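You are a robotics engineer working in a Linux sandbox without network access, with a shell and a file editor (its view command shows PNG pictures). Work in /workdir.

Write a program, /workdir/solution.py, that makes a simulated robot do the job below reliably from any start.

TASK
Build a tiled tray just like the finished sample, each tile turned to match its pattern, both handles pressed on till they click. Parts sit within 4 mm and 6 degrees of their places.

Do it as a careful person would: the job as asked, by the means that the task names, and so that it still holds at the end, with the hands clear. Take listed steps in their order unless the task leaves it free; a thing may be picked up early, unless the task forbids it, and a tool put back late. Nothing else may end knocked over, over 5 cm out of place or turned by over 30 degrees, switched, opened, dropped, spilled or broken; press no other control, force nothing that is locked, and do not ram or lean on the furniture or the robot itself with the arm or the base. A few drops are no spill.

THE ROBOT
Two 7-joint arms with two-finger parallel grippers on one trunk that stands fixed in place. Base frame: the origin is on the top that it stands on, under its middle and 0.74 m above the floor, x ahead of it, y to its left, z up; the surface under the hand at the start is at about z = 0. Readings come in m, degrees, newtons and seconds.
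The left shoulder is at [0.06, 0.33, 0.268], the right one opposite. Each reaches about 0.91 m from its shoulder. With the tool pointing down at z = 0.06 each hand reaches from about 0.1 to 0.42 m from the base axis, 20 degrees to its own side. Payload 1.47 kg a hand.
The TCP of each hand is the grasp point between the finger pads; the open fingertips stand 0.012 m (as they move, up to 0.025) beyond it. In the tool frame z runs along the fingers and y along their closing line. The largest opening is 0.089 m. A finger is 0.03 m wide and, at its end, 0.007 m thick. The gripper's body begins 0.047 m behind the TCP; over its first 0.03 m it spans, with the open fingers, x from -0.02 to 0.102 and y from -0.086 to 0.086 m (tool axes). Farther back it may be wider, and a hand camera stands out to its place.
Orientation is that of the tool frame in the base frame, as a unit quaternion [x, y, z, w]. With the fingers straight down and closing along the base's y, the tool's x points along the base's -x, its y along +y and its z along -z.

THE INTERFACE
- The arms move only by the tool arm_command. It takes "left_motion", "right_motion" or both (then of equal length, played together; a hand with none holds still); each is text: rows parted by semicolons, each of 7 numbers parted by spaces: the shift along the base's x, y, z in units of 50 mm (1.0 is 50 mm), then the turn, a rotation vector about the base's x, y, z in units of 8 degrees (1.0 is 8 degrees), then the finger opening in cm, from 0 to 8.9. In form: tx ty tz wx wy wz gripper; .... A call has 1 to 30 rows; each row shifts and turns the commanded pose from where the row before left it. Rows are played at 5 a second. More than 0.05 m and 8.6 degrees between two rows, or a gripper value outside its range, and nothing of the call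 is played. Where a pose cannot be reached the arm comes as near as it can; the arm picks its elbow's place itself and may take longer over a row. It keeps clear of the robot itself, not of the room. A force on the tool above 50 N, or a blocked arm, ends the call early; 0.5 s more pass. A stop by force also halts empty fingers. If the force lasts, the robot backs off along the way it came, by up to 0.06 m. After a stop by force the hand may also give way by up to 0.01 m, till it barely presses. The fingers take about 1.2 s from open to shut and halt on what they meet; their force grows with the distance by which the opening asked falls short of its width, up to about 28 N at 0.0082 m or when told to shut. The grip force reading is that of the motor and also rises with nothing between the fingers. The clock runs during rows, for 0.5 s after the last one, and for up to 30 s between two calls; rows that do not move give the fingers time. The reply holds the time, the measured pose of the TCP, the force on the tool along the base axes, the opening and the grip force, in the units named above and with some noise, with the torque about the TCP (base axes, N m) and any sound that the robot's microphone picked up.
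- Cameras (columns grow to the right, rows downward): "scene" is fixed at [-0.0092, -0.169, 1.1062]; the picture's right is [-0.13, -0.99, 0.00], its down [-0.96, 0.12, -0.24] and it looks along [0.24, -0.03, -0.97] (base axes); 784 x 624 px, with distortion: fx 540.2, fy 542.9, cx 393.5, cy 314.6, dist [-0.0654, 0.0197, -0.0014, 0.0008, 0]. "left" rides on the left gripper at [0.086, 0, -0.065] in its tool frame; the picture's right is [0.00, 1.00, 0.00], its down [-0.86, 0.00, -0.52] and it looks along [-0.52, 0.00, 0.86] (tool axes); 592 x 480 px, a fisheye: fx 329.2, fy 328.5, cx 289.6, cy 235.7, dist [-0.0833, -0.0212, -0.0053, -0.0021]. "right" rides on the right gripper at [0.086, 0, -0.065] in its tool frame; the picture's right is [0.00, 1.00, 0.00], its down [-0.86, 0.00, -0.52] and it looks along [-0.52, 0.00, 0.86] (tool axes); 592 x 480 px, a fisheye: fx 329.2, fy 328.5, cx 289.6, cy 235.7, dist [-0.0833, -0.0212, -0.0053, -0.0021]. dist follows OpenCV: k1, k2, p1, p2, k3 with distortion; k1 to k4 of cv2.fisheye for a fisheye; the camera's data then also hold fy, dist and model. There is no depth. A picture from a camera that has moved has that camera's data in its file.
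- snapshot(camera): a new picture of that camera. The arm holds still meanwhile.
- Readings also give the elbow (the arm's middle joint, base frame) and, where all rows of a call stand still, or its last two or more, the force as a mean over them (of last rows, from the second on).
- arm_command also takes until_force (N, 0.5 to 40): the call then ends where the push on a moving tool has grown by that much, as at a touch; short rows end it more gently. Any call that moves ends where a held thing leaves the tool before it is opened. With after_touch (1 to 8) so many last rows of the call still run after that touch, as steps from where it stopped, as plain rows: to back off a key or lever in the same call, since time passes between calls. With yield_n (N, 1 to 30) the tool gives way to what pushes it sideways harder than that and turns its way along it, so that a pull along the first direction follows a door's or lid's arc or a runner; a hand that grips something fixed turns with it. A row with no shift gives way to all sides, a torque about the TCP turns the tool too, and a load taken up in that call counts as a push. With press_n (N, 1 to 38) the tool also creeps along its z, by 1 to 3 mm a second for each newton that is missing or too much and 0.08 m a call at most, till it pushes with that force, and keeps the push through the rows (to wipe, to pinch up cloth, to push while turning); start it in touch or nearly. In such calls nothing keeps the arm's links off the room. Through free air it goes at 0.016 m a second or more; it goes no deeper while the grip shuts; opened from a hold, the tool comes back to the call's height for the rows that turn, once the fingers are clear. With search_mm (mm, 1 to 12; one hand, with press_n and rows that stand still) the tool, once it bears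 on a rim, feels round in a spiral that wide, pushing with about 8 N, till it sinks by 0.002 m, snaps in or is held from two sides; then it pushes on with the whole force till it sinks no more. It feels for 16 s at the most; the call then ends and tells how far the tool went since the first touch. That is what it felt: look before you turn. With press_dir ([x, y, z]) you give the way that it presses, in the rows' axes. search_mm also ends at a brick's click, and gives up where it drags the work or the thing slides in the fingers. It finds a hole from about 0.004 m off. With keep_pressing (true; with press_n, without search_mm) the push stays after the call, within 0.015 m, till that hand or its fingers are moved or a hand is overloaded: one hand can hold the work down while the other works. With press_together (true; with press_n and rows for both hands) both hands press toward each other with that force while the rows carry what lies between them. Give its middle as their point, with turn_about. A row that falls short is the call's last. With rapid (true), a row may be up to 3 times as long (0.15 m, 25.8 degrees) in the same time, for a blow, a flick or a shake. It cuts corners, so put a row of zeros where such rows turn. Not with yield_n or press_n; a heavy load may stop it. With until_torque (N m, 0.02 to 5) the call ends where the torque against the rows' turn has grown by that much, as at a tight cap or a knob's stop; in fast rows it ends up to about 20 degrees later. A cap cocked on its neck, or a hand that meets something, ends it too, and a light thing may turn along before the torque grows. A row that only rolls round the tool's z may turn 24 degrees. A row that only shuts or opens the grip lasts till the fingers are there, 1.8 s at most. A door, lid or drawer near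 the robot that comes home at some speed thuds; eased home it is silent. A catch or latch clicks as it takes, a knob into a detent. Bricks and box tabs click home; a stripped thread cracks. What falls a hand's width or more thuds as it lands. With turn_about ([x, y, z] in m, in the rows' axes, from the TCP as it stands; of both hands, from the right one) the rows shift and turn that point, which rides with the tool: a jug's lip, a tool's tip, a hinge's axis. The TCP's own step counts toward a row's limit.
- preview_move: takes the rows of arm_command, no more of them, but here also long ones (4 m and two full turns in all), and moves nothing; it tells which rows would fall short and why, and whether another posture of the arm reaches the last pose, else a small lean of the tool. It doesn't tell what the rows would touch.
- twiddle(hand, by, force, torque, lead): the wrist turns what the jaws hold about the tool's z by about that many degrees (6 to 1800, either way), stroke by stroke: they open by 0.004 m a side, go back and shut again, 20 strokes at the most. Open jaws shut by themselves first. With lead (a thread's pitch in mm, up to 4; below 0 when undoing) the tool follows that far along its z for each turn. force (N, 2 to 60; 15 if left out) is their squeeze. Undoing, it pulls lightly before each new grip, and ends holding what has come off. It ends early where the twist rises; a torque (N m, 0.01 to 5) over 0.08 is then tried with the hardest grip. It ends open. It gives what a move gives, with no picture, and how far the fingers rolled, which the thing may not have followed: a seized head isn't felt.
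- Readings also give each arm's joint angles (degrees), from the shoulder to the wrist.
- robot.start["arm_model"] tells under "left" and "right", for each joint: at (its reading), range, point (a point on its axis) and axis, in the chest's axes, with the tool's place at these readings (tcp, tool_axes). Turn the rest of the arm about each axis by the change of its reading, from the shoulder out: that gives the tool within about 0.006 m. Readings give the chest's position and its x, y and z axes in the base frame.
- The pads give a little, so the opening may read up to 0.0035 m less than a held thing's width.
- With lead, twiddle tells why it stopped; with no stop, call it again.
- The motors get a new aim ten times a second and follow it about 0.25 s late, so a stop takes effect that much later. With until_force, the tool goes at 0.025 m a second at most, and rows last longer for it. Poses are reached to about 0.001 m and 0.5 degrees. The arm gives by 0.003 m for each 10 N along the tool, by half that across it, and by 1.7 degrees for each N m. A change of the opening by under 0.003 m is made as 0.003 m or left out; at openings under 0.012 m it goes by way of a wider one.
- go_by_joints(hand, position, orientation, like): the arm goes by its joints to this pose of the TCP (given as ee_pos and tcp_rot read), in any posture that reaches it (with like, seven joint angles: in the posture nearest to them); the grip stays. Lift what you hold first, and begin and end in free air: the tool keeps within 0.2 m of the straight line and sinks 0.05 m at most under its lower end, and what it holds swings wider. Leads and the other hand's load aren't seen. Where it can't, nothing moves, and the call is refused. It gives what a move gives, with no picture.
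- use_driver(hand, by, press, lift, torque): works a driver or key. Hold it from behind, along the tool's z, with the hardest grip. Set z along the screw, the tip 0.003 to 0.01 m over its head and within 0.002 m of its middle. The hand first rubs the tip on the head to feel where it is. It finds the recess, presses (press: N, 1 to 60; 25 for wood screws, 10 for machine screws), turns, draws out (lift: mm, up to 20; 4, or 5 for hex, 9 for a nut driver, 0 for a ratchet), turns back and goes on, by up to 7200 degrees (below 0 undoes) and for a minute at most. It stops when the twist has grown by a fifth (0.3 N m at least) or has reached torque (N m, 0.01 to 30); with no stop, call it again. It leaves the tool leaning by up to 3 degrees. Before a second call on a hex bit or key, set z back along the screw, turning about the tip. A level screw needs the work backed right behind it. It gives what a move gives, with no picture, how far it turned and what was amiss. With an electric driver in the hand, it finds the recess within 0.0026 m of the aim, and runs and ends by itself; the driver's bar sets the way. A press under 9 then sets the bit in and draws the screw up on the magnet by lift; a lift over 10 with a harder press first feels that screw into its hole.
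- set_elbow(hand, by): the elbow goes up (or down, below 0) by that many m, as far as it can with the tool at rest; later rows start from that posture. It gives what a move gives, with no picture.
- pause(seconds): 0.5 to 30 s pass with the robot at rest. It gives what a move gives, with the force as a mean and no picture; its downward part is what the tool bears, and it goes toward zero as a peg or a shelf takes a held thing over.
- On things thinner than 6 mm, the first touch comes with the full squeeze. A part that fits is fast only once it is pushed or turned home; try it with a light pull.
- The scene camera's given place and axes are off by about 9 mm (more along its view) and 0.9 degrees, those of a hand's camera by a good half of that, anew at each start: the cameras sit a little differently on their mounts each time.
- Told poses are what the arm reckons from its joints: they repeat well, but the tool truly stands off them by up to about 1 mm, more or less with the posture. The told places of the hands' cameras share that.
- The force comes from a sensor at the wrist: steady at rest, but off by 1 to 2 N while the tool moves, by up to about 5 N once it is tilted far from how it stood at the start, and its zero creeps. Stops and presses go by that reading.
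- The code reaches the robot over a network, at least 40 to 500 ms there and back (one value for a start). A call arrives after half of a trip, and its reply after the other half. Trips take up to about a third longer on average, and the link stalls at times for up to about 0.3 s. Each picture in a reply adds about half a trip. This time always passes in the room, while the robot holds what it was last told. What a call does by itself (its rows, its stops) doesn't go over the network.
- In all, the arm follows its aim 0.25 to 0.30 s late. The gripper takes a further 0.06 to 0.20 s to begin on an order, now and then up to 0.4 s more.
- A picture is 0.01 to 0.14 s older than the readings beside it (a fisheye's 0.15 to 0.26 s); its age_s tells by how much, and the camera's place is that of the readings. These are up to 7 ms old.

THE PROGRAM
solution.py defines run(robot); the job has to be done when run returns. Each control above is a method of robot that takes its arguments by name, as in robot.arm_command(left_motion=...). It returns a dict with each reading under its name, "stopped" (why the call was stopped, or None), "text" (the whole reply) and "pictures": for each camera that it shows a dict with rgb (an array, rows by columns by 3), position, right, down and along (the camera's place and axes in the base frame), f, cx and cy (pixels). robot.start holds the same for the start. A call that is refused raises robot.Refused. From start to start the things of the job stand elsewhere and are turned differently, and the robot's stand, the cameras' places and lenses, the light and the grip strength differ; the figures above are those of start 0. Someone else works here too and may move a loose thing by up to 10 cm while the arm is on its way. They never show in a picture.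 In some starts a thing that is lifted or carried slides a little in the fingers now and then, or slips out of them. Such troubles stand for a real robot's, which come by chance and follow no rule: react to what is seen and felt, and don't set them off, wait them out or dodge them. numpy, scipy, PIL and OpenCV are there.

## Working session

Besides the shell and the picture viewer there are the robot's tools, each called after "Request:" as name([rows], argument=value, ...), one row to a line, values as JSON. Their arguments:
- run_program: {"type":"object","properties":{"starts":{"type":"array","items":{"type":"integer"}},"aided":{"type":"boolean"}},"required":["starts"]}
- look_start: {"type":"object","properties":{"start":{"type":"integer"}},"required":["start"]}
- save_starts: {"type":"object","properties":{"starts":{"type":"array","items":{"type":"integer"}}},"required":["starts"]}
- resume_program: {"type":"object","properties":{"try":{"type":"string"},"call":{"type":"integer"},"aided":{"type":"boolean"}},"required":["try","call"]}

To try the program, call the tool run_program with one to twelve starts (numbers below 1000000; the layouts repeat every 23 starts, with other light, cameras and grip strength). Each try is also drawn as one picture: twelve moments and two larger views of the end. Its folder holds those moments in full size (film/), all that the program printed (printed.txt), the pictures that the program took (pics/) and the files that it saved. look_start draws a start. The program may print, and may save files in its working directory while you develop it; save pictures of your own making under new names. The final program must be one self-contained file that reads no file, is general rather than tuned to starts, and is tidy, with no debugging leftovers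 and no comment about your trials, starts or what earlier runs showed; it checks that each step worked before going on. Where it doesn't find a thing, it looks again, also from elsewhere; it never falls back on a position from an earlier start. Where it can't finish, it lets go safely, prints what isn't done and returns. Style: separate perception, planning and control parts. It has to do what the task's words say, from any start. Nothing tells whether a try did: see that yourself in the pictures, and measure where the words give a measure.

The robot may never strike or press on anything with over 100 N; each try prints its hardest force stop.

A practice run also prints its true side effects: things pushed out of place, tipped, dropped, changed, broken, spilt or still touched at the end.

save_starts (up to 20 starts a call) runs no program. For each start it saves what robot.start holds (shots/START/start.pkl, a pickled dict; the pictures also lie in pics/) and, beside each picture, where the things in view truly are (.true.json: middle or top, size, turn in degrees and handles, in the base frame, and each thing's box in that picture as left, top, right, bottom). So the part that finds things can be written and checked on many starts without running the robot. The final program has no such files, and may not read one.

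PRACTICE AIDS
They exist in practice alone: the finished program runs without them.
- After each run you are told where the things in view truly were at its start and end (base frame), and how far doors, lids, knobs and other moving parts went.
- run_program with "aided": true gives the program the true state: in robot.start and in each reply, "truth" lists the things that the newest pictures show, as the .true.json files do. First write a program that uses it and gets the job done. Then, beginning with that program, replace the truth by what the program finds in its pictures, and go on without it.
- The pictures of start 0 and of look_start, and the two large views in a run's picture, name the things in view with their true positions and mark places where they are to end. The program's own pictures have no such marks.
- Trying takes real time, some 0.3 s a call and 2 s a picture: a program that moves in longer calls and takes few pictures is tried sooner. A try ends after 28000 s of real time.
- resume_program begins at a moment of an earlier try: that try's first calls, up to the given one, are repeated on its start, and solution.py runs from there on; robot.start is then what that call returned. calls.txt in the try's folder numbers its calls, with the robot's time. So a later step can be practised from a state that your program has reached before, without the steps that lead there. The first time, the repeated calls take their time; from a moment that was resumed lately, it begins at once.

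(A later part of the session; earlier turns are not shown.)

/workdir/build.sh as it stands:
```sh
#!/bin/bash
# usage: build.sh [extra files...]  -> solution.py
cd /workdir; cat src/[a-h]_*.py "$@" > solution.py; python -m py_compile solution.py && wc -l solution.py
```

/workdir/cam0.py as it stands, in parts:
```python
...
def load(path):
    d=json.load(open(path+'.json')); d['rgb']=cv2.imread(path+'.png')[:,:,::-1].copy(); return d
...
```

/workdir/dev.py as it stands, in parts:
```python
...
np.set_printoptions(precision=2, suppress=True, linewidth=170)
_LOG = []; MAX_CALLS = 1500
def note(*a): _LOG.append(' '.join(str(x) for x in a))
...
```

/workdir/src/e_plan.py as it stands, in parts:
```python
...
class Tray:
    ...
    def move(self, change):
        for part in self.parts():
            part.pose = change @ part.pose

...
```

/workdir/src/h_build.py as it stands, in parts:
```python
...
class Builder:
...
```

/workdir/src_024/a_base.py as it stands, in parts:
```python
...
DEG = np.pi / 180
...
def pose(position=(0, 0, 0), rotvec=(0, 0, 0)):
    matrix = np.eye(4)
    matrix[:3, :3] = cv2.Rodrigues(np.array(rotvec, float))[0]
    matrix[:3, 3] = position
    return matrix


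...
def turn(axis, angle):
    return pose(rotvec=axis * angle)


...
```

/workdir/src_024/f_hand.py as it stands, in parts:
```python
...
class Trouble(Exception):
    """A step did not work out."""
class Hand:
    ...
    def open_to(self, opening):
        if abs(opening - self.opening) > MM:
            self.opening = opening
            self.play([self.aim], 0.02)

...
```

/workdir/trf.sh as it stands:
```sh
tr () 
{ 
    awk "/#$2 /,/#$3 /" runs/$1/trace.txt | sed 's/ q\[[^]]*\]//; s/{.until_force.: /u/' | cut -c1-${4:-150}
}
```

```bash
cd /workdir && cat src/c_see.py src/c_shape.py
```

```text
# ======================================================================================
# Perception: pictures, tiles and the cameras' mounts
# ======================================================================================

NOMINAL_MOUNT = shift(.08625, 0, -.0647) @ turn(Y, -31.13 * DEG) @ turn(Z, 90 * DEG)
TILE_GRID = grid(np.arange(100) - 49.5, np.arange(100) - 49.5) * 0.5 * MM
BRIGHTNESS_AND_HUE = np.float32([[.33, .33, .33], [.7, -.7, 0], [.4, .4, -.8]]).T


class Camera:
    """What is learnt of a hand's camera: how it sits on the tool, and the colour in which it shows the bench."""

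    def __init__(self):
        self.mount = NOMINAL_MOUNT
        self.white = np.ones(3, np.float32)
        self.calibrated = False


class View:
    """A picture of a hand's fisheye camera, with the pose of the tool when it was taken."""

    def __init__(self, picture, camera, position, opening):
        self.picture, self.camera, self.focal = picture, camera, picture["f"]
        self.rgb = picture["rgb"].astype(np.float32) / 255
        axes = Rotation.from_matrix(np.array([picture["right"], picture["down"], picture["along"]]).T).as_matrix()
        self.tool = shift(*position)
        self.tool[:3, :3] = axes @ NOMINAL_MOUNT[:3, :3].T
        self.gripper = Part(gripper_kind(opening), self.tool)

    @property
    def eye(self):
        return (self.tool @ self.camera.mount)[:3, 3]

    def project(self, points, mount=None):
        local = apply(inverse(self.tool @ (self.camera.mount if mount is None else mount)), points)
        radius = norm(local[..., :2]) + 1e-12
        angle = np.minimum(np.arctan2(radius, local[..., 2]), 1.2)
        scale = angle * np.polyval([*self.picture["dist"][::-1], 1], angle ** 2) / radius
        lens = self.picture
        return local[..., :2] * scale[..., None] * (lens["f"], lens["fy"]) + (lens["cx"], lens["cy"])

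    def colours_at(self, pixels):
        """Colours at a 2-D array of pixels, relative to the bench's colour."""
        rgb = cv2.remap(self.rgb, np.float32(pixels), None, cv2.INTER_LINEAR, borderMode=cv2.BORDER_REPLICATE)
        return rgb / self.camera.white

    def colours(self, points):
        return self.colours_at(self.project(points))

    def sees(self, points, others=()):
        """Whether points lie in the picture, hidden neither by the gripper nor by other parts."""
        pixels = self.project(points)
        height, width = self.rgb.shape[:2]
        seen = ((pixels > 4) & (pixels < (width - 5, height - 5))).all(-1)
        seen &= norm(pixels - (self.picture["cx"], self.picture["cy"])) < 0.87 * self.focal
        for part in (self.gripper, *others):
            if seen.any():
                seen[seen] = ~hidden_by(part, self.eye, points[seen])
        return seen


def hidden_by(part, eye, points):
    eye, points = apply(inverse(part.pose), eye), apply(inverse(part.pose), points)
    low, high = np.minimum(points.min(0), eye), np.maximum(points.max(0), eye)
    hidden = np.zeros(len(points), bool)
    for solid in part.kind.solids:
        if (solid.corners.min(0) < high).all() and (solid.corners.max(0) > low).all():
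            hidden |= solid.hides(eye, points)
    return hidden


class Doubt:
    """How far a pose may be off: standard deviations along and about the axes of a frame."""

    def __init__(self, shifts_mm, turns_degrees, frame=None):
        self.spread = np.r_[np.array(shifts_mm) * MM, np.array(turns_degrees) * DEG]
        self.frame = frame

    def frame_for(self, part):
        return flat_pose(*part.pose[:3, 3], yaw_of(part.pose)) if self.frame is None else self.frame

    def motions(self, frame, points):
        """How points move for each of the six unknowns, taken in standard deviations: [n, 6, 3]."""
        axes = frame[:3, :3].T
        turns = np.cross(axes, (points - frame[:3, 3])[:, None])
        return np.concatenate([np.broadcast_to(axes, turns.shape), turns], 1) * self.spread[:, None]

    def change(self, frame, unknowns):
        step = unknowns * self.spread
        return frame @ pose(step[:3], step[3:]) @ inverse(frame)


def flat_doubt(shift_mm, turn_degrees):
    """For a thing that lies level at a known height."""
    return Doubt((shift_mm, shift_mm, 0.4), (0.1, 0.1, turn_degrees))


def tile_evidence(view, tile, doubt, frame, blur, others):
    """Normal equations for the move that fits a tile's pattern to a picture, and how well it matches; None if hidden.

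    Glare and shadows change the pattern's contrast from spot to spot, so only fine detail is compared, and locally.
    """
    points = apply(tile.pose, TILE_GRID)
    seen = np.kron(view.sees(points[2::4, 2::4], others), np.ones((4, 4), np.uint8))
    seen = np.float32(cv2.erode(seen, np.ones((5, 5)), borderValue=0, iterations=2)[::2, ::2, None])
    if seen.mean() < 0.35 or (view.eye - tile.pose[:3, 3]) @ tile.pose[:3, 2] < 0:
        return None
    spread = np.hypot(0.9 * norm(view.eye - tile.pose[:3, 3]) / view.focal / (0.5 * MM), blur)
    face = cv2.GaussianBlur(tile.kind.face, (0, 0), spread, borderType=cv2.BORDER_REPLICATE)
    shown = cv2.GaussianBlur(view.colours(points), (0, 0), blur, borderType=cv2.BORDER_REPLICATE)

    def around(values, reach):
        sums = cv2.GaussianBlur(np.float32(np.dstack([values * seen, seen])), (0, 0), reach, borderType=cv2.BORDER_CONSTANT)
        return sums[..., :-1] / (sums[..., -1:] + 1e-6)

    def detail(values):
        return (values - around(values, 1 + 0.8 * spread)) * seen

    def product(a, b):
        return around(dot(a, b)[..., None], 3 + spread)

    expected, shown = detail(face[::2, ::2]), detail(shown[::2, ::2])
    tint = np.linalg.lstsq(expected.reshape(-1, 3), shown.reshape(-1, 3), rcond=None)[0]
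    tinted = expected @ tint
    contrast = np.maximum(product(tinted, shown) / (product(tinted, tinted) + 1e-6), 0.05)
    rest = shown - contrast * tinted
    noise = product(rest, rest)
    slopes = np.stack([g[::2, ::2] @ tint * contrast for g in np.gradient(face, 0.5 * MM, axis=(0, 1))], 2)
    points = points[::2, ::2].reshape(-1, 3)
    motions, sight = doubt.motions(frame, points) @ tile.pose[:3, :3], (points - view.eye) @ tile.pose[:3, :3]
    slides = motions[..., :2] - motions[..., 2:] * (sight[:, :2] / sight[:, 2:])[:, None]
    effects = np.moveaxis(detail(-(slides @ slopes.reshape(-1, 2, 3)).reshape(50, 50, 18)).reshape(50, 50, 6, 3), 2, 0)
    weighted = (effects / (25 * noise + 2 * noise.mean() + 1e-6)).reshape(6, -1)
    expected, shown = expected @ BRIGHTNESS_AND_HUE, shown @ BRIGHTNESS_AND_HUE
    energy = product(expected, expected) * seen
    likeness = product(shown, expected) / np.sqrt((product(shown, shown) + 1e-5) * (energy + 1e-6))
    return weighted @ effects.reshape(6, -1).T, weighted @ rest.ravel(), np.average(likeness, weights=energy)


def fit_tile(views, tile, doubt, others=()):
    """Moves a tile till its pattern matches the nearest pictures of it. Gives the tile and how well it matches."""
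    frame, moved, unknowns, middle = doubt.frame_for(tile), tile, np.zeros(6), tile.pose[:3, 3]
    views = sorted(views, key=lambda view: norm(view.eye - middle) + (not view.sees(middle[None], others)[0]))[:4]
    for blur in (6, 4, 2.5, 1.5, 1.2, 1.2):
        evidence = list(filter(None, (tile_evidence(view, moved, doubt, frame, blur, others) for view in views)))
        if not evidence:
            return tile, 0.0
        firmness, pulls, matches = zip(*evidence)
        unknowns += np.linalg.solve(sum(firmness) + np.eye(6), sum(pulls) - unknowns)
        moved = Part(tile.kind, doubt.change(frame, unknowns) @ tile.pose)
    return moved, max(matches)


def tile_guesses(view, centre, reach):
    """Tiles whose pattern roughly shows within reach of a point, at that point's height; the likeliest first."""
    step = 2.5 * MM
    count = int((reach + 0.03) / step)
    fine = (np.arange(-2 * count, 2 * count) + 0.5) * step / 2
    faces = [(kind, quarter, np.ascontiguousarray(np.rot90(cv2.resize(kind.face[5:-5, 5:-5], (18, 18),
              interpolation=cv2.INTER_AREA), quarter))) for kind in TILES for quarter in range(4)]
    guesses = []
    for yaw in np.arange(0, 90, 11.25) * DEG:
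        frame = flat_pose(*centre, yaw)
        plane = view.colours(apply(frame, grid(fine, fine)))
        plane = cv2.resize(plane, None, fx=0.5, fy=0.5, interpolation=cv2.INTER_AREA)
        scores = np.array([cv2.matchTemplate(plane, face, cv2.TM_CCOEFF_NORMED) for _, _, face in faces])
        best = scores.max(0)
        for i, j in np.argwhere((best > 0.45) & (best == cv2.dilate(best, np.ones((9, 9))))):
            kind, quarter, _ = faces[scores[:, i, j].argmax()]
            place = frame @ flat_pose((i + 9 - count) * step, (j + 9 - count) * step, 0, quarter * np.pi / 2)
            if norm(place[:3, 3] - centre) < reach:
                guesses.append((best[i, j], Part(kind, place)))
    return apart([tile for _, tile in sorted(guesses, key=lambda guess: -guess[0])], 0.015)


def apart(parts, distance):
    """The parts that keep a distance from all kept before them."""
    kept = []
    for part in parts:
        if all(norm(part.pose[:2, 3] - other.pose[:2, 3]) > distance for other in kept):
            kept.append(part)
    return kept


GOOD_TILE_MATCH = 0.75


def find_tiles(view, centre, reach):
    """The tiles that lie level within reach of a point, at that point's height."""
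    fits = [fit_tile([view], guess, flat_doubt(5, 10)) for guess in tile_guesses(view, centre, reach)]
    return apart([tile for tile, match in sorted(fits, key=lambda fit: -fit[1]) if match > GOOD_TILE_MATCH], 0.04)


def calibrate(camera, views, centre):
    """Finds the mount for which the tiles about a point lie in the same places in all views. Tells whether it is sure."""
    sightings = []
    for view in views:
        sightings += [(view, tile) for tile in find_tiles(view, centre, 0.2)]
    for _ in range(2):
        if len(sightings) < 12:
            return False
        tiles = apart([tile for _, tile in sightings], 0.04)
        places = np.array([tile.pose[:3, 3] for tile in tiles])
        owners = [norm(places - tile.pose[:3, 3]).argmin() for _, tile in sightings]
        pixels = [view.project(tile.pose[:3, 3]) for view, tile in sightings]

        def mount_of(unknowns):
            return NOMINAL_MOUNT @ pose(unknowns[:3], unknowns[3:6])

        def misses(unknowns):
            mount = mount_of(unknowns)
            points = np.c_[unknowns[7:].reshape(-1, 2), np.full(len(tiles), TILE_ON_RACK + unknowns[6])]
            seen = {view: view.project(points, mount) for view in views}
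            errors = [seen[view][owner] - pixel for (view, _), owner, pixel in zip(sightings, owners, pixels)]
            return np.r_[np.ravel(errors), unknowns[:7] / np.array([.02, .02, .02, .04, .04, .04, .001])]

        found = least_squares(misses, np.r_[np.zeros(7), places[:, :2].ravel()], x_scale=MM, loss="soft_l1", f_scale=0.4)
        camera.mount = mount_of(found.x)
        errors = norm(found.fun[:-7].reshape(-1, 2))
        places[:, :2], places[:, 2] = found.x[7:].reshape(-1, 2), TILE_ON_RACK
        fits = [(view, *fit_tile([view], Part(tile.kind, flat_pose(*places[owner], yaw_of(tile.pose))), flat_doubt(2, 3)))
                for (view, tile), owner, error in zip(sightings, owners, errors) if error < 3]
        sightings = [(view, tile) for view, tile, match in fits if match > GOOD_TILE_MATCH]
    turn_doubt = 0.5 * np.sqrt(np.diag(np.linalg.pinv(found.jac.T @ found.jac))[3:6].max())
    return len(sightings) >= 12 and np.median(errors) < 0.8 and turn_doubt < 0.1 * DEG


def bench_colour(views):
    """The commonest bright colour of the bench's top."""
    samples = []
    for view in views:
        points = grid(np.arange(0.1, 0.72, 0.01), view.eye[1] + np.arange(-0.3, 0.3, 0.01))
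        samples.append((view.colours(points) * view.camera.white)[view.sees(points)])
    samples = np.vstack(samples)
    return np.median(samples[samples.sum(1) > np.quantile(samples.sum(1), 0.45)], axis=0)


# ======================================================================================
# Perception: wooden parts and handles, by their outlines
# ======================================================================================

def colour_level(colour, rgb):
    """Rises by about 1 from the bench into a part of that colour, and is above 0 only within one."""
    redness = np.log((rgb[..., 0] + 0.03) / (rgb[..., 1] + 0.03))
    if colour == "black":
        return np.minimum(np.log(0.36 / (rgb.max(-1) + 0.03)) / 0.6, (0.45 - redness) / 0.12)
    if colour == "buff":
        yellowness = np.log((rgb[..., 1] + 0.03) / (rgb[..., 2] + 0.03))
        return np.minimum(0.12 - abs(redness - 0.22), 0.5 - yellowness) / 0.12
    return np.minimum((redness - (0.3 if colour == "dark wood" else 0.12)) / 0.16, 2.2)


def outline_points(view, part, fellows, others):
    """Points on a part's outline that a view shows against something unlike it; its fellows move with it.

    Gives them with their outward normals, with whether the bare bench shows beside them, and with whether
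    it would show on both sides if the part and its fellows were not there.
    """
    eye = apply(inverse(part.pose), view.eye)
    edges, normals = (np.concatenate(found) for found in zip(*(solid.outline(eye) for solid in part.kind.plain)))
    spans = norm(unit(edges[:, 0] - eye) - unit(edges[:, 1] - eye)) * view.focal
    counts = np.ceil((spans - 2.5) / 6).astype(int)
    shares = np.array([(step + 0.5) / count for count in counts for step in range(count)])[:, None]
    edges, normals = np.repeat(edges, counts, 0), np.repeat(normals, counts, 0) @ part.pose[:3, :3].T
    points = apply(part.pose, edges[:, 0] + shares * (edges[:, 1] - edges[:, 0]))
    beside, within = (points + normals * pixels * norm(points - view.eye)[:, None] / view.focal for pixels in (2.5, -3))
    ground, under = (view.eye + (spots - view.eye) * (view.eye[2] + 3 * MM) / np.maximum(view.eye[2] - spots[:, 2:], 0.01)
                     for spots in (beside, within))
    rest = [other for other in fellows + others if other is not part]
    keep = view.sees(beside, rest) & view.sees(ground, [part] + [o for o in rest if o.kind.colour == part.kind.colour])
    on_bench = view.sees(ground[keep], rest)
    return points[keep], normals[keep], on_bench, on_bench & view.sees(under[keep], others)


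class Profiles:
    """The pictures across the expected outlines of some parts, from inside to outside.

    Offsets count in pixels, or in strides of a given length where the pixels are finer.
    """

    def __init__(self, views, parts, others, doubt, frame, reach, stride):
        self.offsets = np.arange(-2 * reach - 9, 2 * reach + 10) / 2
        outlines = [(view, part, *outline_points(view, part, parts, others)) for view in views for part in parts]
        rows = [self._sample(*outline, doubt, frame, stride) for outline in outlines if len(outline[2])]
        self.count = sum(len(row[0]) for row in rows)
        if rows:
            self.effects, self.steps, self.slopes, self.noise, self.weights = (np.concatenate(column) for column in zip(*rows))

    def _sample(self, view, part, points, normals, on_bench, telling, doubt, frame, stride):
        pixels = view.project(points)
        along = unit(view.project(points + 0.1 * MM * np.cross(normals, unit(points - view.eye))) - pixels)
        across = along[:, ::-1] * (1, -1)
        gain = dot(view.project(points + 0.1 * MM * normals) - pixels, across) / (0.1 * MM)
        strides = np.sign(gain) * np.maximum(abs(gain) * stride, 1)
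        across, gain = across * strides[:, None], gain / strides
        lines = pixels[:, None] + self.offsets[:, None] * across[:, None]
        rgb = np.mean([view.colours_at(lines + aside * along[:, None]) for aside in (-1.2, 0, 1.2)], 0)
        level = colour_level(part.kind.colour, rgb)
        if part.kind in (*RAILS, UPTURNED):     # with a sheen on it or in shade, either may look like light wood
            level[on_bench] = colour_level("light wood", rgb)[on_bench]
        inside, outside = np.roll(level, 4, 1), np.roll(level, -4, 1)
        steps = np.clip(inside - outside, 0, 1) * np.clip(1 + 2 * np.maximum(inside, np.roll(level, 9, 1)), 0, 1)
        steps[:, :9] = steps[:, -4:] = 0
        effects = dot(doubt.motions(frame, points), normals[:, None]) * gain[:, None]
        noise = np.where(normals[:, 2] < -0.05, 2.0, 0.5)   # an edge that faces downward borders on its own shadow
        return effects, steps, norm(np.gradient(rgb ** 2.2, axis=1)), noise, np.where(telling, 1, 0.15)

    def search(self, unknowns, scale):
        """The change of the unknowns, among random ones, that puts most of the outline on a step in colour."""
        tries = np.random.default_rng(0).normal(size=(2500, 6)) * scale * np.linspace(0, 1.6, 2500)[:, None] ** 0.5
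        blur = 0.5 + 0.15 * scale * np.sqrt(np.mean(np.sum(self.effects ** 2, 1)))
        steps = cv2.GaussianBlur(self.steps * np.clip(self.slopes / 0.1, 0.1, 1), (0, 1), 2 * blur).ravel()
        width = len(self.offsets)
        columns = np.clip(np.round(2 * tries @ self.effects.T) + width // 2, 0, width - 1).astype(int)
        support = steps[columns + np.arange(self.count) * width] @ self.leverage().sum(1)
        return tries[np.argmax(support * (1 - 0.01 * np.sum((tries + unknowns) ** 2, 1)))]

    def leverage(self):
        """Each point's share in fixing each of the unknowns that matter."""
        squares = self.effects ** 2
        squares = squares[:, squares.max(0) > 0.15 * np.median(np.sort(squares.max(0))[-3:])] * self.weights[:, None]
        return squares / squares.sum(0)

    def refine(self, unknowns):
        """The change of the unknowns that puts the outline on the sharpest edges nearby."""
        evidence = self.slopes * self.steps * np.exp(-(self.offsets / 3) ** 2)
        rows, peak = np.arange(self.count), np.clip(evidence.argmax(1), 1, len(self.offsets) - 2)
        before, top, after = (self.slopes[rows, peak + k] for k in (-1, 0, 1))
        found = self.offsets[peak] + np.clip((after - before) / (4 * np.maximum(2 * top - before - after, 1e-6)), -.4, .4)
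        trust, change = self.weights * self.steps[rows, peak] * np.minimum(top / 0.06, 1) / self.noise ** 2 / 4, np.zeros(6)
        for scale in (4, 2, 1, 1):
            weights = trust / (1 + ((found - self.effects @ change) / (scale * self.noise)) ** 2)
            weighted = self.effects.T * weights
            change = np.linalg.solve(weighted @ self.effects + np.eye(6), weighted @ found - unknowns)
        return change

    def match(self):
        """The share of the outline that lies on a step in colour, for the unknown that is worst supported."""
        hits = self.steps[:, abs(self.offsets) <= 1].max(1)
        return (hits @ self.leverage()).min()


def fit_outlines(views, parts, doubt, others=()):
    """Moves some parts as one till their outlines match the pictures. Gives the change and how well they match."""
    frame, coarse = doubt.frame_for(parts[0]), 0.7 * MM
    others = [other for other in others if other not in parts]

    def fit(searches):
        unknowns = np.zeros(6)
        for scale, stride in [(scale, coarse) for scale in searches] + [(0, coarse), (0, 0), (0, 0), (None, coarse)]:
            change = doubt.change(frame, unknowns)
            moved = [Part(part.kind, change @ part.pose) for part in parts]
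            profiles = Profiles(views, moved, others, doubt, frame, int(50 * (scale or 0)) + 3, stride)
            if profiles.count < 15:
                return np.eye(4), 0.0
            if scale is None:
                return change, profiles.match()
            unknowns += profiles.search(unknowns, scale) if scale else profiles.refine(unknowns)

    near = fit(())
    if near[1] > 0.88:
        return near
    far = fit((1, 0.7, 0.25))
    return far if far[1] > near[1] + 0.03 else near


def footprint_guesses(views, model, area, others, count):
    """Where a resting part's footprint stands out in its colour, within an area of the bench; the likeliest first."""
    step, half = 3 * MM, 52
    points = grid(*(np.arange(low - half * step, high + half * step, step) for low, high in area.T), model.pose[2, 3])
    shown, seen = 0, 0.2
    for view in views:
        ground = (view.eye + (points - view.eye) * view.eye[2] / (view.eye[2] - model.pose[2, 3]))[..., :2]
        sees = cv2.resize(np.float32(view.sees(points[1::3, 1::3], others)), points.shape[1::-1])
        sees *= ((ground > area[0]) & (ground < area[1])).all(-1)
        shown = shown + sees * np.clip(0.3 + colour_level(model.kind.colour, view.colours(points)), 0, 1)
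        seen = seen + sees
    shown = np.float32(shown / seen)
    models, scores = [Part(model.kind, turn(Z, yaw) @ model.pose) for yaw in np.arange(0, 360, 4) * DEG], []
    for turned in models:
        inside = np.zeros((2 * half + 1, 2 * half + 1), np.float32)
        for solid in turned.kind.plain:
            hull = cv2.convexHull(np.int32((apply(turned.pose, solid.corners)[:, 1::-1] / step + half) * 16))
            cv2.fillConvexPoly(inside, hull, 1, shift=4)
        inside = cv2.erode(inside, np.ones((2, 2)))
        around = cv2.dilate(inside, np.ones((9, 9))) - cv2.dilate(inside, np.ones((5, 5)))
        scores.append(cv2.matchTemplate(shown, inside / inside.sum() - around / around.sum(), cv2.TM_CCORR))
    scores, points = np.array(scores), points[half:-half, half:-half]
    best = scores.max(0)
    peaks = np.argwhere((best > 0.2) & (best == cv2.dilate(best, np.ones((7, 7)))))
    return apart([Part(model.kind, shift(*points[i, j, :2]) @ models[scores[:, i, j].argmax()].pose)
                  for i, j in sorted(peaks, key=lambda peak: -best[tuple(peak)])[:20 * count]], 0.015)[:count]


# ======================================================================================
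# Perception: any loose part
# ======================================================================================

ANY_LIE = Doubt((3, 3, 3), (4, 2.5, 2))


def rolls_of(kind):
    """The turns about its length in which a part can rest, the usual ones first."""
    return np.array((0, 95, -95) if kind is HANDLE else (0, 90, -90, 180) if kind in RAILS else (0,)) * DEG


def good_match(kind):
    return {"glaze": GOOD_TILE_MATCH, "black": 0.6}.get(kind.colour, 0.7)


def fit_part(views, part, doubt, others):
    """Moves a part till it matches the pictures. Gives a new part and how well it matches."""
    others = [other for other in others if other is not part]
    if part.kind in TILES:
        return fit_tile(views, part, doubt, others)
    change, match = fit_outlines(views, [part], doubt, others)
    return Part(part.kind, change @ part.pose), match


def core_of(part):
    """Points that fill a part, but for its skin."""
    return np.vstack([apply(part.pose @ solid.frame, list(itertools.product(
        *(np.linspace(3 * MM - half, half - 3 * MM, int(half / 0.007) + 2) for half in solid.half))))
        for solid in part.kind.plain])


def levels_under(part, others):
    """The heights of the level tops that a part may rest on without tipping."""
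    spots, levels = core_of(part) * (1, 1, 0), [0.0]
    for other in (other for other in others if other.kind in (RACK, BOARD, *TILES)):
        top = apply(other.pose, other.kind.plain[0].corners)[:, 2].max()
        borne = np.float32(spots[box_gaps(spots + top * Z, *boxes_of([other])).min(-1) < 3 * MM, :2] / MM)
        if len(borne) and cv2.pointPolygonTest(cv2.convexHull(borne), tuple(part.pose[:2, 3] / MM), True) > -20:
            levels.append(top)
    return levels


def meet(part, others):
    """Whether a part would take up room that others have. It may reach a little into the fixtures' rough bounds."""
    rough = [other for other in others if other.kind is FIXTURES]
    exact = [other for other in others if other not in rough]
    return any(box_gaps(core_of(part), *boxes_of(group, pins=False)).min() < -depth
               for group, depth in ((exact, 0), (rough, 0.012)) if group)


def fit_loose(views, part, others):
    """Fits a part in any lie, but takes it to rest flat where that suits the pictures as well."""
    others = [other for other in others if other is not part]
    free, match = fit_part(views, part, ANY_LIE, others)
    level = flat_pose(*free.pose[:3, 3], yaw_of(free.pose))
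    flat = min((Part(part.kind, level @ turn(X, roll)).resting(height)
                for roll in rolls_of(part.kind) for height in levels_under(free, others)),
               key=lambda model: np.ptp(model.corners() - free.corners(), axis=0).max()
               + gap_between(model.pose, free.pose)[0] + meet(model, others))
    if abs(flat.corners() - free.corners()).max() < 10 * MM and (part.kind not in TILES or tilt_of(free.pose) < 6 * DEG):
        flat, flat_match = fit_part(views, flat, flat_doubt(2, 1.5), others)
        if flat_match > match - 0.1:
            return flat, flat_match
    return free, match


def find_shapes(views, kind, wanted, area, others):
    """Up to so many parts without a pattern. Unusual lies are tried only if some are still missing."""
    found, rolls = [], rolls_of(kind)
    usual = rolls[:2 if kind is HANDLE else 1]
    for tried, height, surety in ((usual, 0, 0.17), (rolls, 0, 0.05), (rolls, 8 * MM, 0.05), (rolls, 0.02, 0.05)):
        if len(found) == wanted:
            break
        around, models = others + found, [Part(kind, turn(X, roll)).resting(height) for roll in tried]
        fits = [fit_loose(views, guess, around) if height else fit_part(views, guess, flat_doubt(4, 2.5), around)
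                for model in models for guess in footprint_guesses(views, model, area, around, 3 * wanted + 4)]
        for part, match in sorted(fits, key=lambda fit: -fit[1]):
            if match > good_match(kind) + surety and len(found) < wanted and not meet(part, others + found):
                found.append(part)
    return found


def all_tiles(views, others):
    """The twelve tiles or as many as the pictures show, wherever they lie."""
    fits, tiles = [], []
    for view in views:
        for guess in tile_guesses(view, np.append(view.eye[:2], TILE_ON_RACK), 0.3):
            if all(norm(guess.pose[:2, 3] - tile.pose[:2, 3]) > 0.02 for tile, match in fits if match > 0.87):
                rough, match = fit_tile([view], guess, Doubt((5, 5, 4), (3, 3, 10)), others)
                fits += [fit_loose(views, rough, others)] if match > GOOD_TILE_MATCH else []
        tiles = apart([tile for tile, match in sorted(fits, key=lambda fit: -fit[1]) if match > GOOD_TILE_MATCH], 0.03)
        if len(tiles) >= 12:
            break
    return tiles


def rack_middle(tiles):
    """The y of the middle one of the rack's three slats, from the tiles on them."""
    ys = np.array([tile.pose[1, 3] for tile in tiles])
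    slats = np.round((ys - np.median(ys)) / 0.085)
    return np.median(ys - 0.085 * slats)
```

```bash
cd /workdir && cat > dropdev.py <<'EOF'

_bearings, _drops, _dice = Builder.take_bearings, [], []
def _tb(s, hand, lookouts):
    r = _bearings(s, hand, lookouts)
    if not _dice: _dice.append(np.random.default_rng(int(abs(s.cell.tray.bottom.pose[0, 3]) * 1e6)))
    dice, tile = _dice[0], hand.held.kind in TILES
    if _drops.count(tile) < (3 if tile else 1) and dice.uniform() < (0.27 if tile else 0.2):
        _drops.append(tile); kind = hand.held.kind
        off = pose((*dice.uniform(-0.02, 0.02, 2), 0)) @ hand.aim @ turn(Z, dice.uniform(-15, 15) * DEG)
        try: hand.move(off)
        except Trouble: pass
        hand.held = None
        hand.open_to(hand.held_width + 0.012)
        raise Trouble(f"TEST: a {kind.name} was let fall")
    return r
Builder.take_bearings = _tb
EOF
sed -i 's/MAX_CALLS = 1500/MAX_CALLS = 1800/' dev.py; ./build.sh dev.py dropdev.py
```

```text
2618 solution.py
```

Request:
run_program(starts=[77,80,84,85,89,91])

```text
start 77: the program ran to its end; ended at 3967 s after 1772 calls; force stops 0; side effects: none; picture: runs/026_start77/film.png
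truly, at the start (base frame, m): tray bottom middle [0.325, -0.055, 0.02], turned 166.0 degrees; corner tile middle [0.285, 0.248, 0.013], turned -87.0 degrees; border tile middle [0.197, 0.24, 0.013], turned 8.0 degrees; border tile middle [0.455, 0.248, 0.013], turned -180.0 degrees; corner tile middle [0.458, 0.334, 0.013], turned -1.0 degrees; border tile middle [0.37, 0.335, 0.013], turned -91.0 degrees; flower tile middle [0.285, 0.161, 0.013], turned 0.0 degrees; flower tile middle [0.371, 0.243, 0.013], turned 7.0 degrees; border tile middle [0.197, 0.341, 0.013], turned -93.0 degrees; corner tile middle [0.285, 0.335, 0.013], turned 1.0 degrees; border tile middle [0.2, 0.161, 0.013], turned 93.0 degrees; border tile middle [0.455, 0.161, 0.013], turned -177.0 degrees; corner tile middle [0.369, 0.163, 0.013], turned 8.0 degrees; long rail middle [0.128, -0.217, 0.01], turned -10.0 degrees; short rail middle [0.372, -0.212, 0.01], turned -4.0 degrees; long rail middle [0.437, -0.267, 0.01], turned 5.0 degrees
truly, at the end (base frame, m): tray bottom middle [0.308, -0.054, 0.02], turned 174.0 degrees; corner tile middle [0.228, -0.098, 0.013], turned 84.0 degrees; border tile middle [0.381, -0.062, 0.013], turned -96.0 degrees; border tile middle [0.328, -0.108, 0.013], turned 174.0 degrees; corner tile middle [0.388, -0.011, 0.013], turned -96.0 degrees; border tile middle [0.338, -0.006, 0.013], turned -6.0 degrees; flower tile middle [0.282, -0.052, 0.013], turned -6.0 degrees; flower tile middle [0.332, -0.057, 0.013], turned 174.0 degrees; border tile middle [0.232, -0.045, 0.013], turned 84.0 degrees; corner tile middle [0.239, 0.005, 0.013], turned -6.0 degrees; border tile middle [0.288, 0.0, 0.013], turned -6.0 degrees; border tile middle [0.278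, -0.103, 0.013], turned 174.0 degrees; corner tile middle [0.378, -0.113, 0.013], turned 174.0 degrees; long rail middle [0.317, 0.03, 0.018], turned 174.0 degrees; short rail middle [0.198, -0.043, 0.018], turned 84.0 degrees; long rail middle [0.299, -0.139, 0.018], turned -6.0 degrees
#188 Setback: TEST: a border tile was let fall
#275 Setback: TEST: a corner tile was let fall
#327 Setback: TEST: a corner tile was let fall
#765 Setback: the handle does not find its pin
#807 Setback: TEST: a handle was let fall
#868 Setback: could not see: handle, border tile
#929 Setback: could not see: handle, border tile
#989 Setback: could not see: handle, border tile
#1049 Setback: could not see: handle, border tile
#1109 Setback: could not see: handle, border tile
#1169 Setback: could not see: handle, border tile
#1229 Setback: could not see: handle, border tile
#1289 Setback: could not see: handle, border tile
#1350 Setback: could not see: handle, border tile
#1410 Setback: could not see: handle, border tile
#1470 Setback: could not see: handle, border tile
#1530 Setback: could not see: handle, border tile
#1590 Setback: could not see: handle, border tile
#1650 Setback: could not see: handle, border tile
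#1710 Setback: could not see: handle, border tile
#1770 Setback: could not see: handle, border tile
#1772 Not done: a border tile is not mounted
Not done: a border tile is not mounted
Not done: a handle is not mounted
Not done: a handle has not clicked on
#1772 cpu 4748 pics 635

start 80: the program ran to its end; ended at 3165 s after 1416 calls; force stops 0; side effects: none; picture: runs/026_start80/film.png
truly, at the start (base frame, m): tray bottom middle [0.376, 0.045, 0.02], turned -17.0 degrees; corner tile middle [0.285, 0.348, 0.013], turned -87.0 degrees; border tile middle [0.197, 0.346, 0.013], turned -12.0 degrees; border tile middle [0.463, 0.346, 0.013], turned 178.0 degrees; corner tile middle [0.451, 0.44, 0.013], turned -5.0 degrees; border tile middle [0.366, 0.438, 0.013], turned -85.0 degrees; flower tile middle [0.285, 0.261, 0.013], turned 0.0 degrees; flower tile middle [0.37, 0.348, 0.013], turned 3.0 degrees; border tile middle [0.2, 0.435, 0.013], turned -93.0 degrees; corner tile middle [0.285, 0.435, 0.013], turned 1.0 degrees; border tile middle [0.193, 0.261, 0.013], turned 95.0 degrees; border tile middle [0.446, 0.261, 0.013], turned -179.0 degrees; corner tile middle [0.37, 0.261, 0.013], turned 3.0 degrees; long rail middle [0.328, -0.117, 0.01], turned 2.0 degrees; short rail middle [0.363, -0.247, 0.01], turned 3.0 degrees; long rail middle [0.349, -0.182, 0.01], turned 0.0 degrees
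truly, at the end (base frame, m): tray bottom middle [0.311, 0.046, 0.02], turned 9.0 degrees; corner tile middle [0.228, 0.085, 0.013], turned 9.0 degrees; border tile middle [0.384, 0.058, 0.013], turned -81.0 degrees; border tile middle [0.343, 0.0, 0.013], turned -171.0 degrees; corner tile middle [0.392, 0.008, 0.013], turned -171.0 degrees; border tile middle [0.326, 0.101, 0.013], turned 9.0 degrees; flower tile middle [0.285, 0.042, 0.013], turned 9.0 degrees; flower tile middle [0.335, 0.05, 0.013], turned -171.0 degrees; border tile middle [0.277, 0.093, 0.013], turned 9.0 degrees; corner tile middle [0.376, 0.109, 0.013], turned -81.0 degrees; border tile middle [0.236, 0.034, 0.013], turned 99.0 degrees; border tile middle [0.294, -0.009, 0.013], turned -171.0 degrees; corner tile middle [0.245, -0.017, 0.013], turned 99.0 degrees; long rail middle [0.297, 0.13, 0.018], turned 9.0 degrees; short rail middle [0.202, 0.029, 0.018], turned 99.0 degrees; long rail middle [0.324, -0.038, 0.018], turned 9.0 degrees
#81 Setback: the fingers do not get all the way down
#157 Setback: a corner tile is not in the left hand
#221 Setback: no hand can get at a corner tile
#264 Setback: a corner tile is not in the left hand
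#319 Setback: TEST: a border tile was let fall
#354 Setback: a border tile is not in the left hand
#420 Setback: could not see: border tile
#468 Setback: a border tile is no longer where it was
#531 Setback: could not see: border tile
#576 Setback: a border tile is no longer where it was
#646 Setback: a border tile is not in the left hand
#893 Setback: TEST: a flower tile was let fall
#945 Setback: TEST: a flower tile was let fall
#1066 Setback: TEST: a short rail was let fall
#1327 Setback: the handle does not find its pin
#1416 The tray is finished.
#1416 cpu 1482 pics 418

start 84: the program ran to its end; ended at 1394 s after 801 calls; force stops 0; side effects: none; picture: runs/026_start84/film.png
truly, at the start (base frame, m): tray bottom middle [0.276, -0.031, 0.02], turned 150.0 degrees; corner tile middle [0.285, 0.248, 0.013], turned -87.0 degrees; border tile middle [0.2, 0.248, 0.013], turned -4.0 degrees; border tile middle [0.457, 0.248, 0.013], turned -175.0 degrees; corner tile middle [0.452, 0.338, 0.013], turned 3.0 degrees; border tile middle [0.37, 0.335, 0.013], turned -91.0 degrees; flower tile middle [0.287, 0.164, 0.013], turned -2.0 degrees; flower tile middle [0.37, 0.248, 0.013], turned 3.0 degrees; border tile middle [0.194, 0.333, 0.013], turned -89.0 degrees; corner tile middle [0.285, 0.335, 0.013], turned 1.0 degrees; border tile middle [0.193, 0.163, 0.013], turned 100.0 degrees; border tile middle [0.461, 0.156, 0.013], turned -177.0 degrees; corner tile middle [0.368, 0.169, 0.013], turned 3.0 degrees; long rail middle [0.31, -0.219, 0.01], turned -5.0 degrees; short rail middle [0.372, -0.331, 0.01], turned -1.0 degrees; long rail middle [0.323, -0.271, 0.01], turned -3.0 degrees
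truly, at the end (base frame, m): tray bottom middle [0.285, -0.029, 0.02], turned 106.0 degrees; corner tile middle [0.215, 0.03, 0.013], turned 16.0 degrees; border tile middle [0.306, -0.1, 0.013], turned -164.0 degrees; border tile middle [0.228, -0.018, 0.013], turned 106.0 degrees; corner tile middle [0.315, 0.058, 0.013], turned -74.0 degrees; border tile middle [0.342, -0.039, 0.013], turned -74.0 degrees; flower tile middle [0.278, -0.004, 0.013], turned -74.0 degrees; flower tile middle [0.291, -0.052, 0.013], turned 106.0 degrees; border tile middle [0.265, 0.044, 0.013], turned 16.0 degrees; corner tile middle [0.355, -0.087, 0.013], turned -164.0 degrees; border tile middle [0.328, 0.01, 0.013], turned -74.0 degrees; border tile middle [0.242, -0.066, 0.013], turned 106.0 degrees; corner tile middle [0.256, -0.114, 0.013], turned 106.0 degrees; long rail middle [0.367, -0.005, 0.018], turned -74.0 degrees; short rail middle [0.255, 0.077, 0.018], turned 16.0 degrees; long rail middle [0.204, -0.052, 0.018], turned -74.0 degrees
#214 Setback: TEST: a border tile was let fall
#280 Setback: a border tile is not in the left hand
#347 Setback: TEST: a corner tile was let fall
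#399 Setback: TEST: a corner tile was let fall
#672 Setback: a handle is not in the right hand
#801 The tray is finished.
#801 cpu 187 pics 167

start 85: the program ran to its end; ended at 2406 s after 1137 calls; force stops 0; side effects: none; picture: runs/026_start85/film.png
truly, at the start (base frame, m): tray bottom middle [0.328, -0.015, 0.02], turned -7.0 degrees; corner tile middle [0.288, 0.25, 0.013], turned -86.0 degrees; border tile middle [0.2, 0.248, 0.013], turned -4.0 degrees; border tile middle [0.459, 0.248, 0.013], turned -179.0 degrees; corner tile middle [0.46, 0.331, 0.013], turned -2.0 degrees; border tile middle [0.37, 0.335, 0.013], turned -91.0 degrees; flower tile middle [0.285, 0.161, 0.013], turned 0.0 degrees; flower tile middle [0.37, 0.248, 0.013], turned 3.0 degrees; border tile middle [0.208, 0.332, 0.013], turned -94.0 degrees; corner tile middle [0.285, 0.335, 0.013], turned 1.0 degrees; border tile middle [0.196, 0.161, 0.013], turned 95.0 degrees; border tile middle [0.457, 0.163, 0.013], turned -176.0 degrees; corner tile middle [0.37, 0.161, 0.013], turned 3.0 degrees; long rail middle [0.21, -0.194, 0.01], turned -22.0 degrees; short rail middle [0.332, -0.333, 0.01], turned -6.0 degrees; long rail middle [0.46, -0.23, 0.01], turned 156.0 degrees
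truly, at the end (base frame, m): tray bottom middle [0.309, -0.059, 0.02], turned -7.0 degrees; corner tile middle [0.227, -0.101, 0.013], turned 83.0 degrees; border tile middle [0.383, -0.068, 0.013], turned -97.0 degrees; border tile middle [0.326, -0.113, 0.013], turned 173.0 degrees; corner tile middle [0.389, -0.017, 0.013], turned -97.0 degrees; border tile middle [0.34, -0.011, 0.013], turned -7.0 degrees; flower tile middle [0.284, -0.056, 0.013], turned -7.0 degrees; flower tile middle [0.333, -0.062, 0.013], turned 173.0 degrees; border tile middle [0.234, -0.051, 0.013], turned 83.0 degrees; corner tile middle [0.24, 0.002, 0.013], turned -7.0 degrees; border tile middle [0.29, -0.005, 0.013], turned -7.0 degrees; border tile middle [0.277, -0.107, 0.013], turned 173.0 degrees; corner tile middle [0.376, -0.119, 0.013], turned 173.0 degrees; long rail middle [0.32, 0.025, 0.018], turned -7.0 degrees; short rail middle [0.2, -0.045, 0.018], turned -97.0 degrees; long rail middle [0.298, -0.143, 0.018], turned 173.0 degrees
#185 Setback: TEST: a corner tile was let fall
#272 Setback: TEST: a border tile was let fall
#337 Setback: a border tile is not in the left hand
#436 Setback: TEST: a flower tile was let fall
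#517 Setback: could not see: border tile
#556 Setback: a flower tile is not in the left hand
#618 Setback: a flower tile is not in the left hand
#659 Setback: a flower tile is not in the left hand
#730 Setback: the flower tile does not sit in its place
#792 Setback: the fingers do not get all the way down
#896 Setback: TEST: a short rail was let fall
#1137 The tray is finished.
#1137 cpu 588 pics 273

start 89: the program ran to its end; ended at 1123 s after 697 calls; force stops 0; side effects: none; picture: runs/026_start89/film.png
truly, at the start (base frame, m): tray bottom middle [0.416, -0.407, 0.02], turned -84.0 degrees; corner tile middle [0.285, -0.152, 0.013], turned -87.0 degrees; border tile middle [0.202, -0.154, 0.013], turned -9.0 degrees; border tile middle [0.455, -0.152, 0.013], turned -180.0 degrees; corner tile middle [0.455, -0.065, 0.013], turned -2.0 degrees; border tile middle [0.37, -0.065, 0.013], turned -94.0 degrees; flower tile middle [0.285, -0.239, 0.013], turned 0.0 degrees; flower tile middle [0.37, -0.152, 0.013], turned 3.0 degrees; border tile middle [0.2, -0.065, 0.013], turned -92.0 degrees; corner tile middle [0.285, -0.065, 0.013], turned 1.0 degrees; border tile middle [0.206, -0.239, 0.013], turned 88.0 degrees; border tile middle [0.455, -0.239, 0.013], turned -177.0 degrees; corner tile middle [0.37, -0.239, 0.013], turned 3.0 degrees; long rail middle [0.404, -0.628, 0.01], turned -177.0 degrees; short rail middle [0.11, -0.482, 0.01], turned 115.0 degrees; long rail middle [0.234, -0.51, 0.01], turned -103.0 degrees
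truly, at the end (base frame, m): tray bottom middle [0.354, -0.523, 0.02], turned -93.0 degrees; corner tile middle [0.306, -0.445, 0.013], turned -3.0 degrees; border tile middle [0.35, -0.597, 0.013], turned 177.0 degrees; border tile middle [0.303, -0.495, 0.013], turned 87.0 degrees; corner tile middle [0.409, -0.45, 0.013], turned -93.0 degrees; border tile middle [0.407, -0.5, 0.013], turned -93.0 degrees; flower tile middle [0.355, -0.497, 0.013], turned -93.0 degrees; flower tile middle [0.352, -0.547, 0.013], turned 87.0 degrees; border tile middle [0.404, -0.55, 0.013], turned -93.0 degrees; corner tile middle [0.402, -0.6, 0.013], turned 177.0 degrees; border tile middle [0.357, -0.447, 0.013], turned -3.0 degrees; border tile middle [0.301, -0.545, 0.013], turned 87.0 degrees; corner tile middle [0.299, -0.595, 0.013], turned 87.0 degrees; long rail middle [0.269, -0.518, 0.018], turned 87.0 degrees; short rail middle [0.348, -0.632, 0.018], turned 177.0 degrees; long rail middle [0.438, -0.527, 0.018], turned 87.0 degrees
#135 Setback: TEST: a corner tile was let fall
#182 Setback: TEST: a corner tile was let fall
#247 Setback: TEST: a border tile was let fall
#697 The tray is finished.
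#697 cpu 133 pics 139

start 91: the program ran to its end; ended at 2115 s after 1059 calls; force stops 0; side effects: none; picture: runs/026_start91/film.png
truly, at the start (base frame, m): tray bottom middle [0.31, -0.342, 0.02], turned -92.0 degrees; corner tile middle [0.285, -0.052, 0.013], turned -87.0 degrees; border tile middle [0.195, -0.051, 0.013], turned -1.0 degrees; border tile middle [0.458, -0.052, 0.013], turned -174.0 degrees; corner tile middle [0.455, 0.035, 0.013], turned -2.0 degrees; border tile middle [0.366, 0.036, 0.013], turned -88.0 degrees; flower tile middle [0.285, -0.139, 0.013], turned 0.0 degrees; flower tile middle [0.37, -0.052, 0.013], turned 3.0 degrees; border tile middle [0.197, 0.034, 0.013], turned -99.0 degrees; corner tile middle [0.285, 0.035, 0.013], turned 1.0 degrees; border tile middle [0.207, -0.141, 0.013], turned 91.0 degrees; border tile middle [0.461, -0.138, 0.013], turned -171.0 degrees; corner tile middle [0.37, -0.139, 0.013], turned 3.0 degrees; long rail middle [0.397, -0.52, 0.01], turned 174.0 degrees; short rail middle [0.293, -0.585, 0.01], turned 2.0 degrees; long rail middle [0.125, -0.509, 0.01], turned -69.0 degrees
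truly, at the end (base frame, m): tray bottom middle [0.362, -0.413, 0.02], turned -93.0 degrees; corner tile middle [0.307, -0.485, 0.013], turned 87.0 degrees; border tile middle [0.311, -0.385, 0.013], turned 87.0 degrees; border tile middle [0.309, -0.435, 0.013], turned 87.0 degrees; corner tile middle [0.417, -0.339, 0.013], turned -92.0 degrees; border tile middle [0.359, -0.486, 0.013], turned 178.0 degrees; flower tile middle [0.362, -0.436, 0.013], turned 88.0 degrees; flower tile middle [0.364, -0.386, 0.013], turned -92.0 degrees; border tile middle [0.415, -0.388, 0.013], turned -92.0 degrees; corner tile middle [0.41, -0.488, 0.013], turned 178.0 degrees; border tile middle [0.366, -0.337, 0.013], turned -2.0 degrees; border tile middle [0.412, -0.438, 0.013], turned -92.0 degrees; corner tile middle [0.314, -0.335, 0.013], turned -3.0 degrees; long rail middle [0.447, -0.417, 0.018], turned -93.0 degrees; short rail middle [0.357, -0.523, 0.018], turned 177.0 degrees; long rail middle [0.277, -0.409, 0.018], turned -93.0 degrees
#202 Setback: TEST: a corner tile was let fall
#267 Setback: TEST: a border tile was let fall
#311 Setback: a border tile is not in the right hand
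#359 Setback: TEST: a border tile was let fall
#546 Setback: TEST: a short rail was let fall
#610 Setback: could not see: short rail, corner tile, border tile
#671 Setback: could not see: border tile
#731 Setback: could not see: short rail, corner tile, border tile
#792 Setback: could not see: short rail, corner tile, border tile
#1059 The tray is finished.
#1059 cpu 2012 pics 304
```

```bash
cd /workdir && cat t46.py && grep -n "take_stock" runs/026_start77/trace.txt | tail -22 | head -8 && . trf.sh && tr 026_start77 803 870 | grep -v -E "snap|go_ r" | cut -c1-170 | head -100
```

```text
exec(open('/workdir/ld.py').read())
ims=[]
for a in sys.argv[1:]:
    run,calls=a.split(':'); vs,_=load_run(run)
    for c in calls.split(','):
        im=np.ascontiguousarray(vs[int(c)].picture['rgb'][...,::-1]); cv2.putText(im,run[4:]+':'+c,(5,15),0,.5,(0,255,255),1); ims.append(im)
    _RC.clear()
sheet('a.jpg',ims,3 if len(ims)>4 else 2)
2408:       take_stock <g missing ['handle', 'border tile']
2450:       take_stock <g missing ['handle', 'border tile']
2490:       take_stock <g missing ['handle', 'border tile']
2530:       take_stock <g missing ['handle', 'border tile']
2572:       take_stock <g missing ['handle', 'border tile']
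2612:       take_stock <g missing ['handle', 'border tile']
2652:       take_stock <g missing ['handle', 'border tile']
2694:       take_stock <g missing ['handle', 'border tile']
       fit_part <measure_held m0.99 moved [-0.3   0.11 -1.84] [ 0.79 -0.13  0.11]
       fit_part <measure_held m0.98 moved [-0.76  0.03 -0.13] [0.67 0.97 0.15]
   #804 t1364 arm r p[386.4 -68.9 139.8] F[0.6, -0.5, -1.0] w10.9/28   
       fit_outlines <fit_tray m0.98 moved [-0.38  0.84  0.32] -0.08
   #806 t1365 arm r p[377.3 -57.2 139.6] F[0.4, -0.2, -1.9] w10.9/28   
   #807 t1366 arm r p[377.4 -57.2 139.7] F[0.5, -0.3, -0.7] w23.1/0   
>>> Setback: TEST: a handle was let fall
RECOVER 
   #808 t1368 arm r p[377.3 -57.2 139.6] F[0.6, -0.3, -0.7] w88.9/0   
       fit_outlines <fit_tray m0.91 moved [-0.77 -0.11  0.35] 0.01
       fit_part <part_in m0.00 moved [-0.01  0.01 -0.01] [ 0. -0. -0.]
       take_stock <g missing ['handle', 'border tile']
          rack [  0.   250.64   0.  ] y0.00 t0.0
          tray bottom [307.79 -53.66   8.35] y173.97 t0.1
          long rail [ 298.77 -137.56   18.43] y173.93 t0.1
          long rail [316.37  30.37  18.23] y173.94 t0.1
          corner tile [ 377.29 -113.25   17.03] y-96.11 t0.1
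          border tile [ 277.97 -102.63   17.61] y-96.22 t0.1
          corner tile [228.64 -97.13  17.41] y173.74 t0.0
          corner tile [388.4  -10.84  16.24] y-6.31 t0.1
          border tile [288.38  -0.1   17.02] y83.70 t0.0
          corner tile [238.74   4.72  17.95] y83.86 t0.1
          border tile [382.24 -62.3   15.92] y-6.32 t0.1
          flower tile [331.7  -56.66  16.99] y173.83 t0.0
          flower tile [281.77 -51.33  17.39] y-6.27 t0.0
          border tile [232.58 -44.81  18.27] y173.76 t0.1
          short rail [198.84 -42.38  18.49] y-96.08 t0.1
          short rail [416.73 -65.38  18.19] y-95.94 t0.1
          handle [198.73 -42.26  69.61] y-96.03 t0.1
       fit_outlines <fit_tray m0.92 moved [ 0.3  -0.23  0.3 ] 0.06
       fit_part <part_in m0.04 moved [-0.02  0.14 -3.13] [-0.    0.   -0.01]
       take_stock <g missing ['handle', 'border tile']
          rack [  0.   250.64   0.  ] y0.00 t0.0
          tray bottom [308.09 -53.89   8.3 ] y174.03 t0.2
          long rail [ 299.18 -137.8    18.42] y173.99 t0.2
          long rail [316.61  30.15  18.16] y174.00 t0.2
          corner tile [ 377.43 -113.35   16.93] y-96.10 t0.1
          border tile [ 277.92 -102.85   17.28] y-96.19 t0.0
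          corner tile [228.44 -97.25  17.45] y173.75 t0.1
          corner tile [387.64 -11.06  17.09] y-6.47 t0.1
          border tile [288.19  -0.2   17.27] y83.81 t0.0
          corner tile [238.62   4.76  17.43] y83.84 t0.1
          border tile [381.2  -62.22  17.23] y-6.28 t0.1
          flower tile [331.4  -56.69  17.45] y173.94 t0.0
          flower tile [281.72 -51.4   17.31] y-6.28 t0.0
          border tile [232.36 -44.91  17.65] y173.75 t0.1
          short rail [199.16 -42.72  18.7 ] y-96.02 t0.2
          short rail [417.06 -65.5   17.89] y-95.88 t0.2
          handle [199.17 -42.6   69.83] y-95.97 t0.2
       fit_outlines <fit_tray m0.84 moved [-0.33  0.16 -0.09] -0.14
       fit_part <part_in m0.01 moved [-0.02  0.08 -0.11] [-0.    0.   -0.01]
       take_stock <g missing ['handle', 'border tile']
          rack [  0.   250.64   0.  ] y0.00 t0.0
          tray bottom [307.76 -53.73   7.91] y173.89 t0.2
          long rail [ 298.57 -137.62   17.95] y173.85 t0.2
          long rail [316.41  30.29  17.84] y173.86 t0.2
          corner tile [ 377.58 -113.42   16.76] y-96.16 t0.0
          border tile [ 278.26 -103.26   16.47] y-96.11 t0.1
          corner tile [228.48 -97.77  16.35] y173.82 t0.0
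          corner tile [388.03 -10.85  16.39] y-6.30 t0.1
          border tile [288.47  -0.13  16.61] y83.72 t0.1
          corner tile [238.61   4.93  16.72] y83.86 t0.0
          border tile [381.62 -62.17  16.41] y-6.27 t0.0
          flower tile [331.89 -56.87  16.59] y173.91 t0.0
          flower tile [281.99 -51.62  16.44] y-6.20 t0.0
          border tile [232.32 -45.14  16.37] y173.86 t0.0
          short rail [198.78 -42.3   17.5 ] y-96.16 t0.2
          short rail [416.63 -65.61  18.3 ] y-96.02 t0.2
          handle [198.41 -42.18  68.63] y-96.11 t0.2
>>> Setback: could not see: handle, border tile
RECOVER 
```

```bash
cd /workdir && grep -n "snap" runs/026_start77/trace.txt | sed -n '172,200p' | tr '\n' ' '; ls runs/026_start77/pics | wc -l; cat > t97.py <<'EOF'
import sys,glob,os,cv2,numpy as np,pickle
ims=[]
for a in sys.argv[1:]:
    run,calls=a.split(':'); d='/workdir/runs/'+run
    log=pickle.load(open(d+'/log.pkl','rb')); snaps=[i for i,l in enumerate(log) if l[0]=='snapshot']
    files=[f for f in sorted(glob.glob(d+'/pics/*.png'),key=lambda f:int(os.path.basename(f).split('_')[0])) if '/000_' not in f]
    for c in calls.split(','):
        k=min(range(len(snaps)),key=lambda k:abs(snaps[k]-int(c))); im=cv2.imread(files[k]); cv2.putText(im,run[4:]+':%d'%snaps[k],(5,15),0,.5,(0,255,255),1); ims.append(im)
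cols=3 if len(ims)>4 else 2
while len(ims)%cols: ims.append(ims[0]*0)
cv2.imwrite('/workdir/view/a.jpg',np.vstack([np.hstack(ims[i:i+cols]) for i in range(0,len(ims),cols)]),[1,93])
EOF
python t97.py 026_start77:810,812,830 026_start91:549,551,795
```

```text
1381:   #842 snap 172 1383:   #844 snap 173 1385:   #846 snap 174 1387:   #848 snap 175 1409:   #850 snap 176 1411:   #852 snap 177 1413:   #854 snap 178 1415:   #856 snap 179 1417:   #858 snap 180 1419:   #860 snap 181 1421:   #862 snap 182 1423:   #864 snap 183 1425:   #866 snap 184 1427:   #868 snap 185 1451:   #870 snap 186 1453:   #872 snap 187 1455:   #874 snap 188 1457:   #876 snap 189 1459:   #878 snap 190 1461:   #880 snap 191 1463:   #882 snap 192 1465:   #884 snap 193 1467:   #886 snap 194 1469:   #888 snap 195 1491:   #890 snap 196 1493:   #892 snap 197 1495:   #894 snap 198 1497:   #896 snap 199 1499:   #898 snap 200 1276
```

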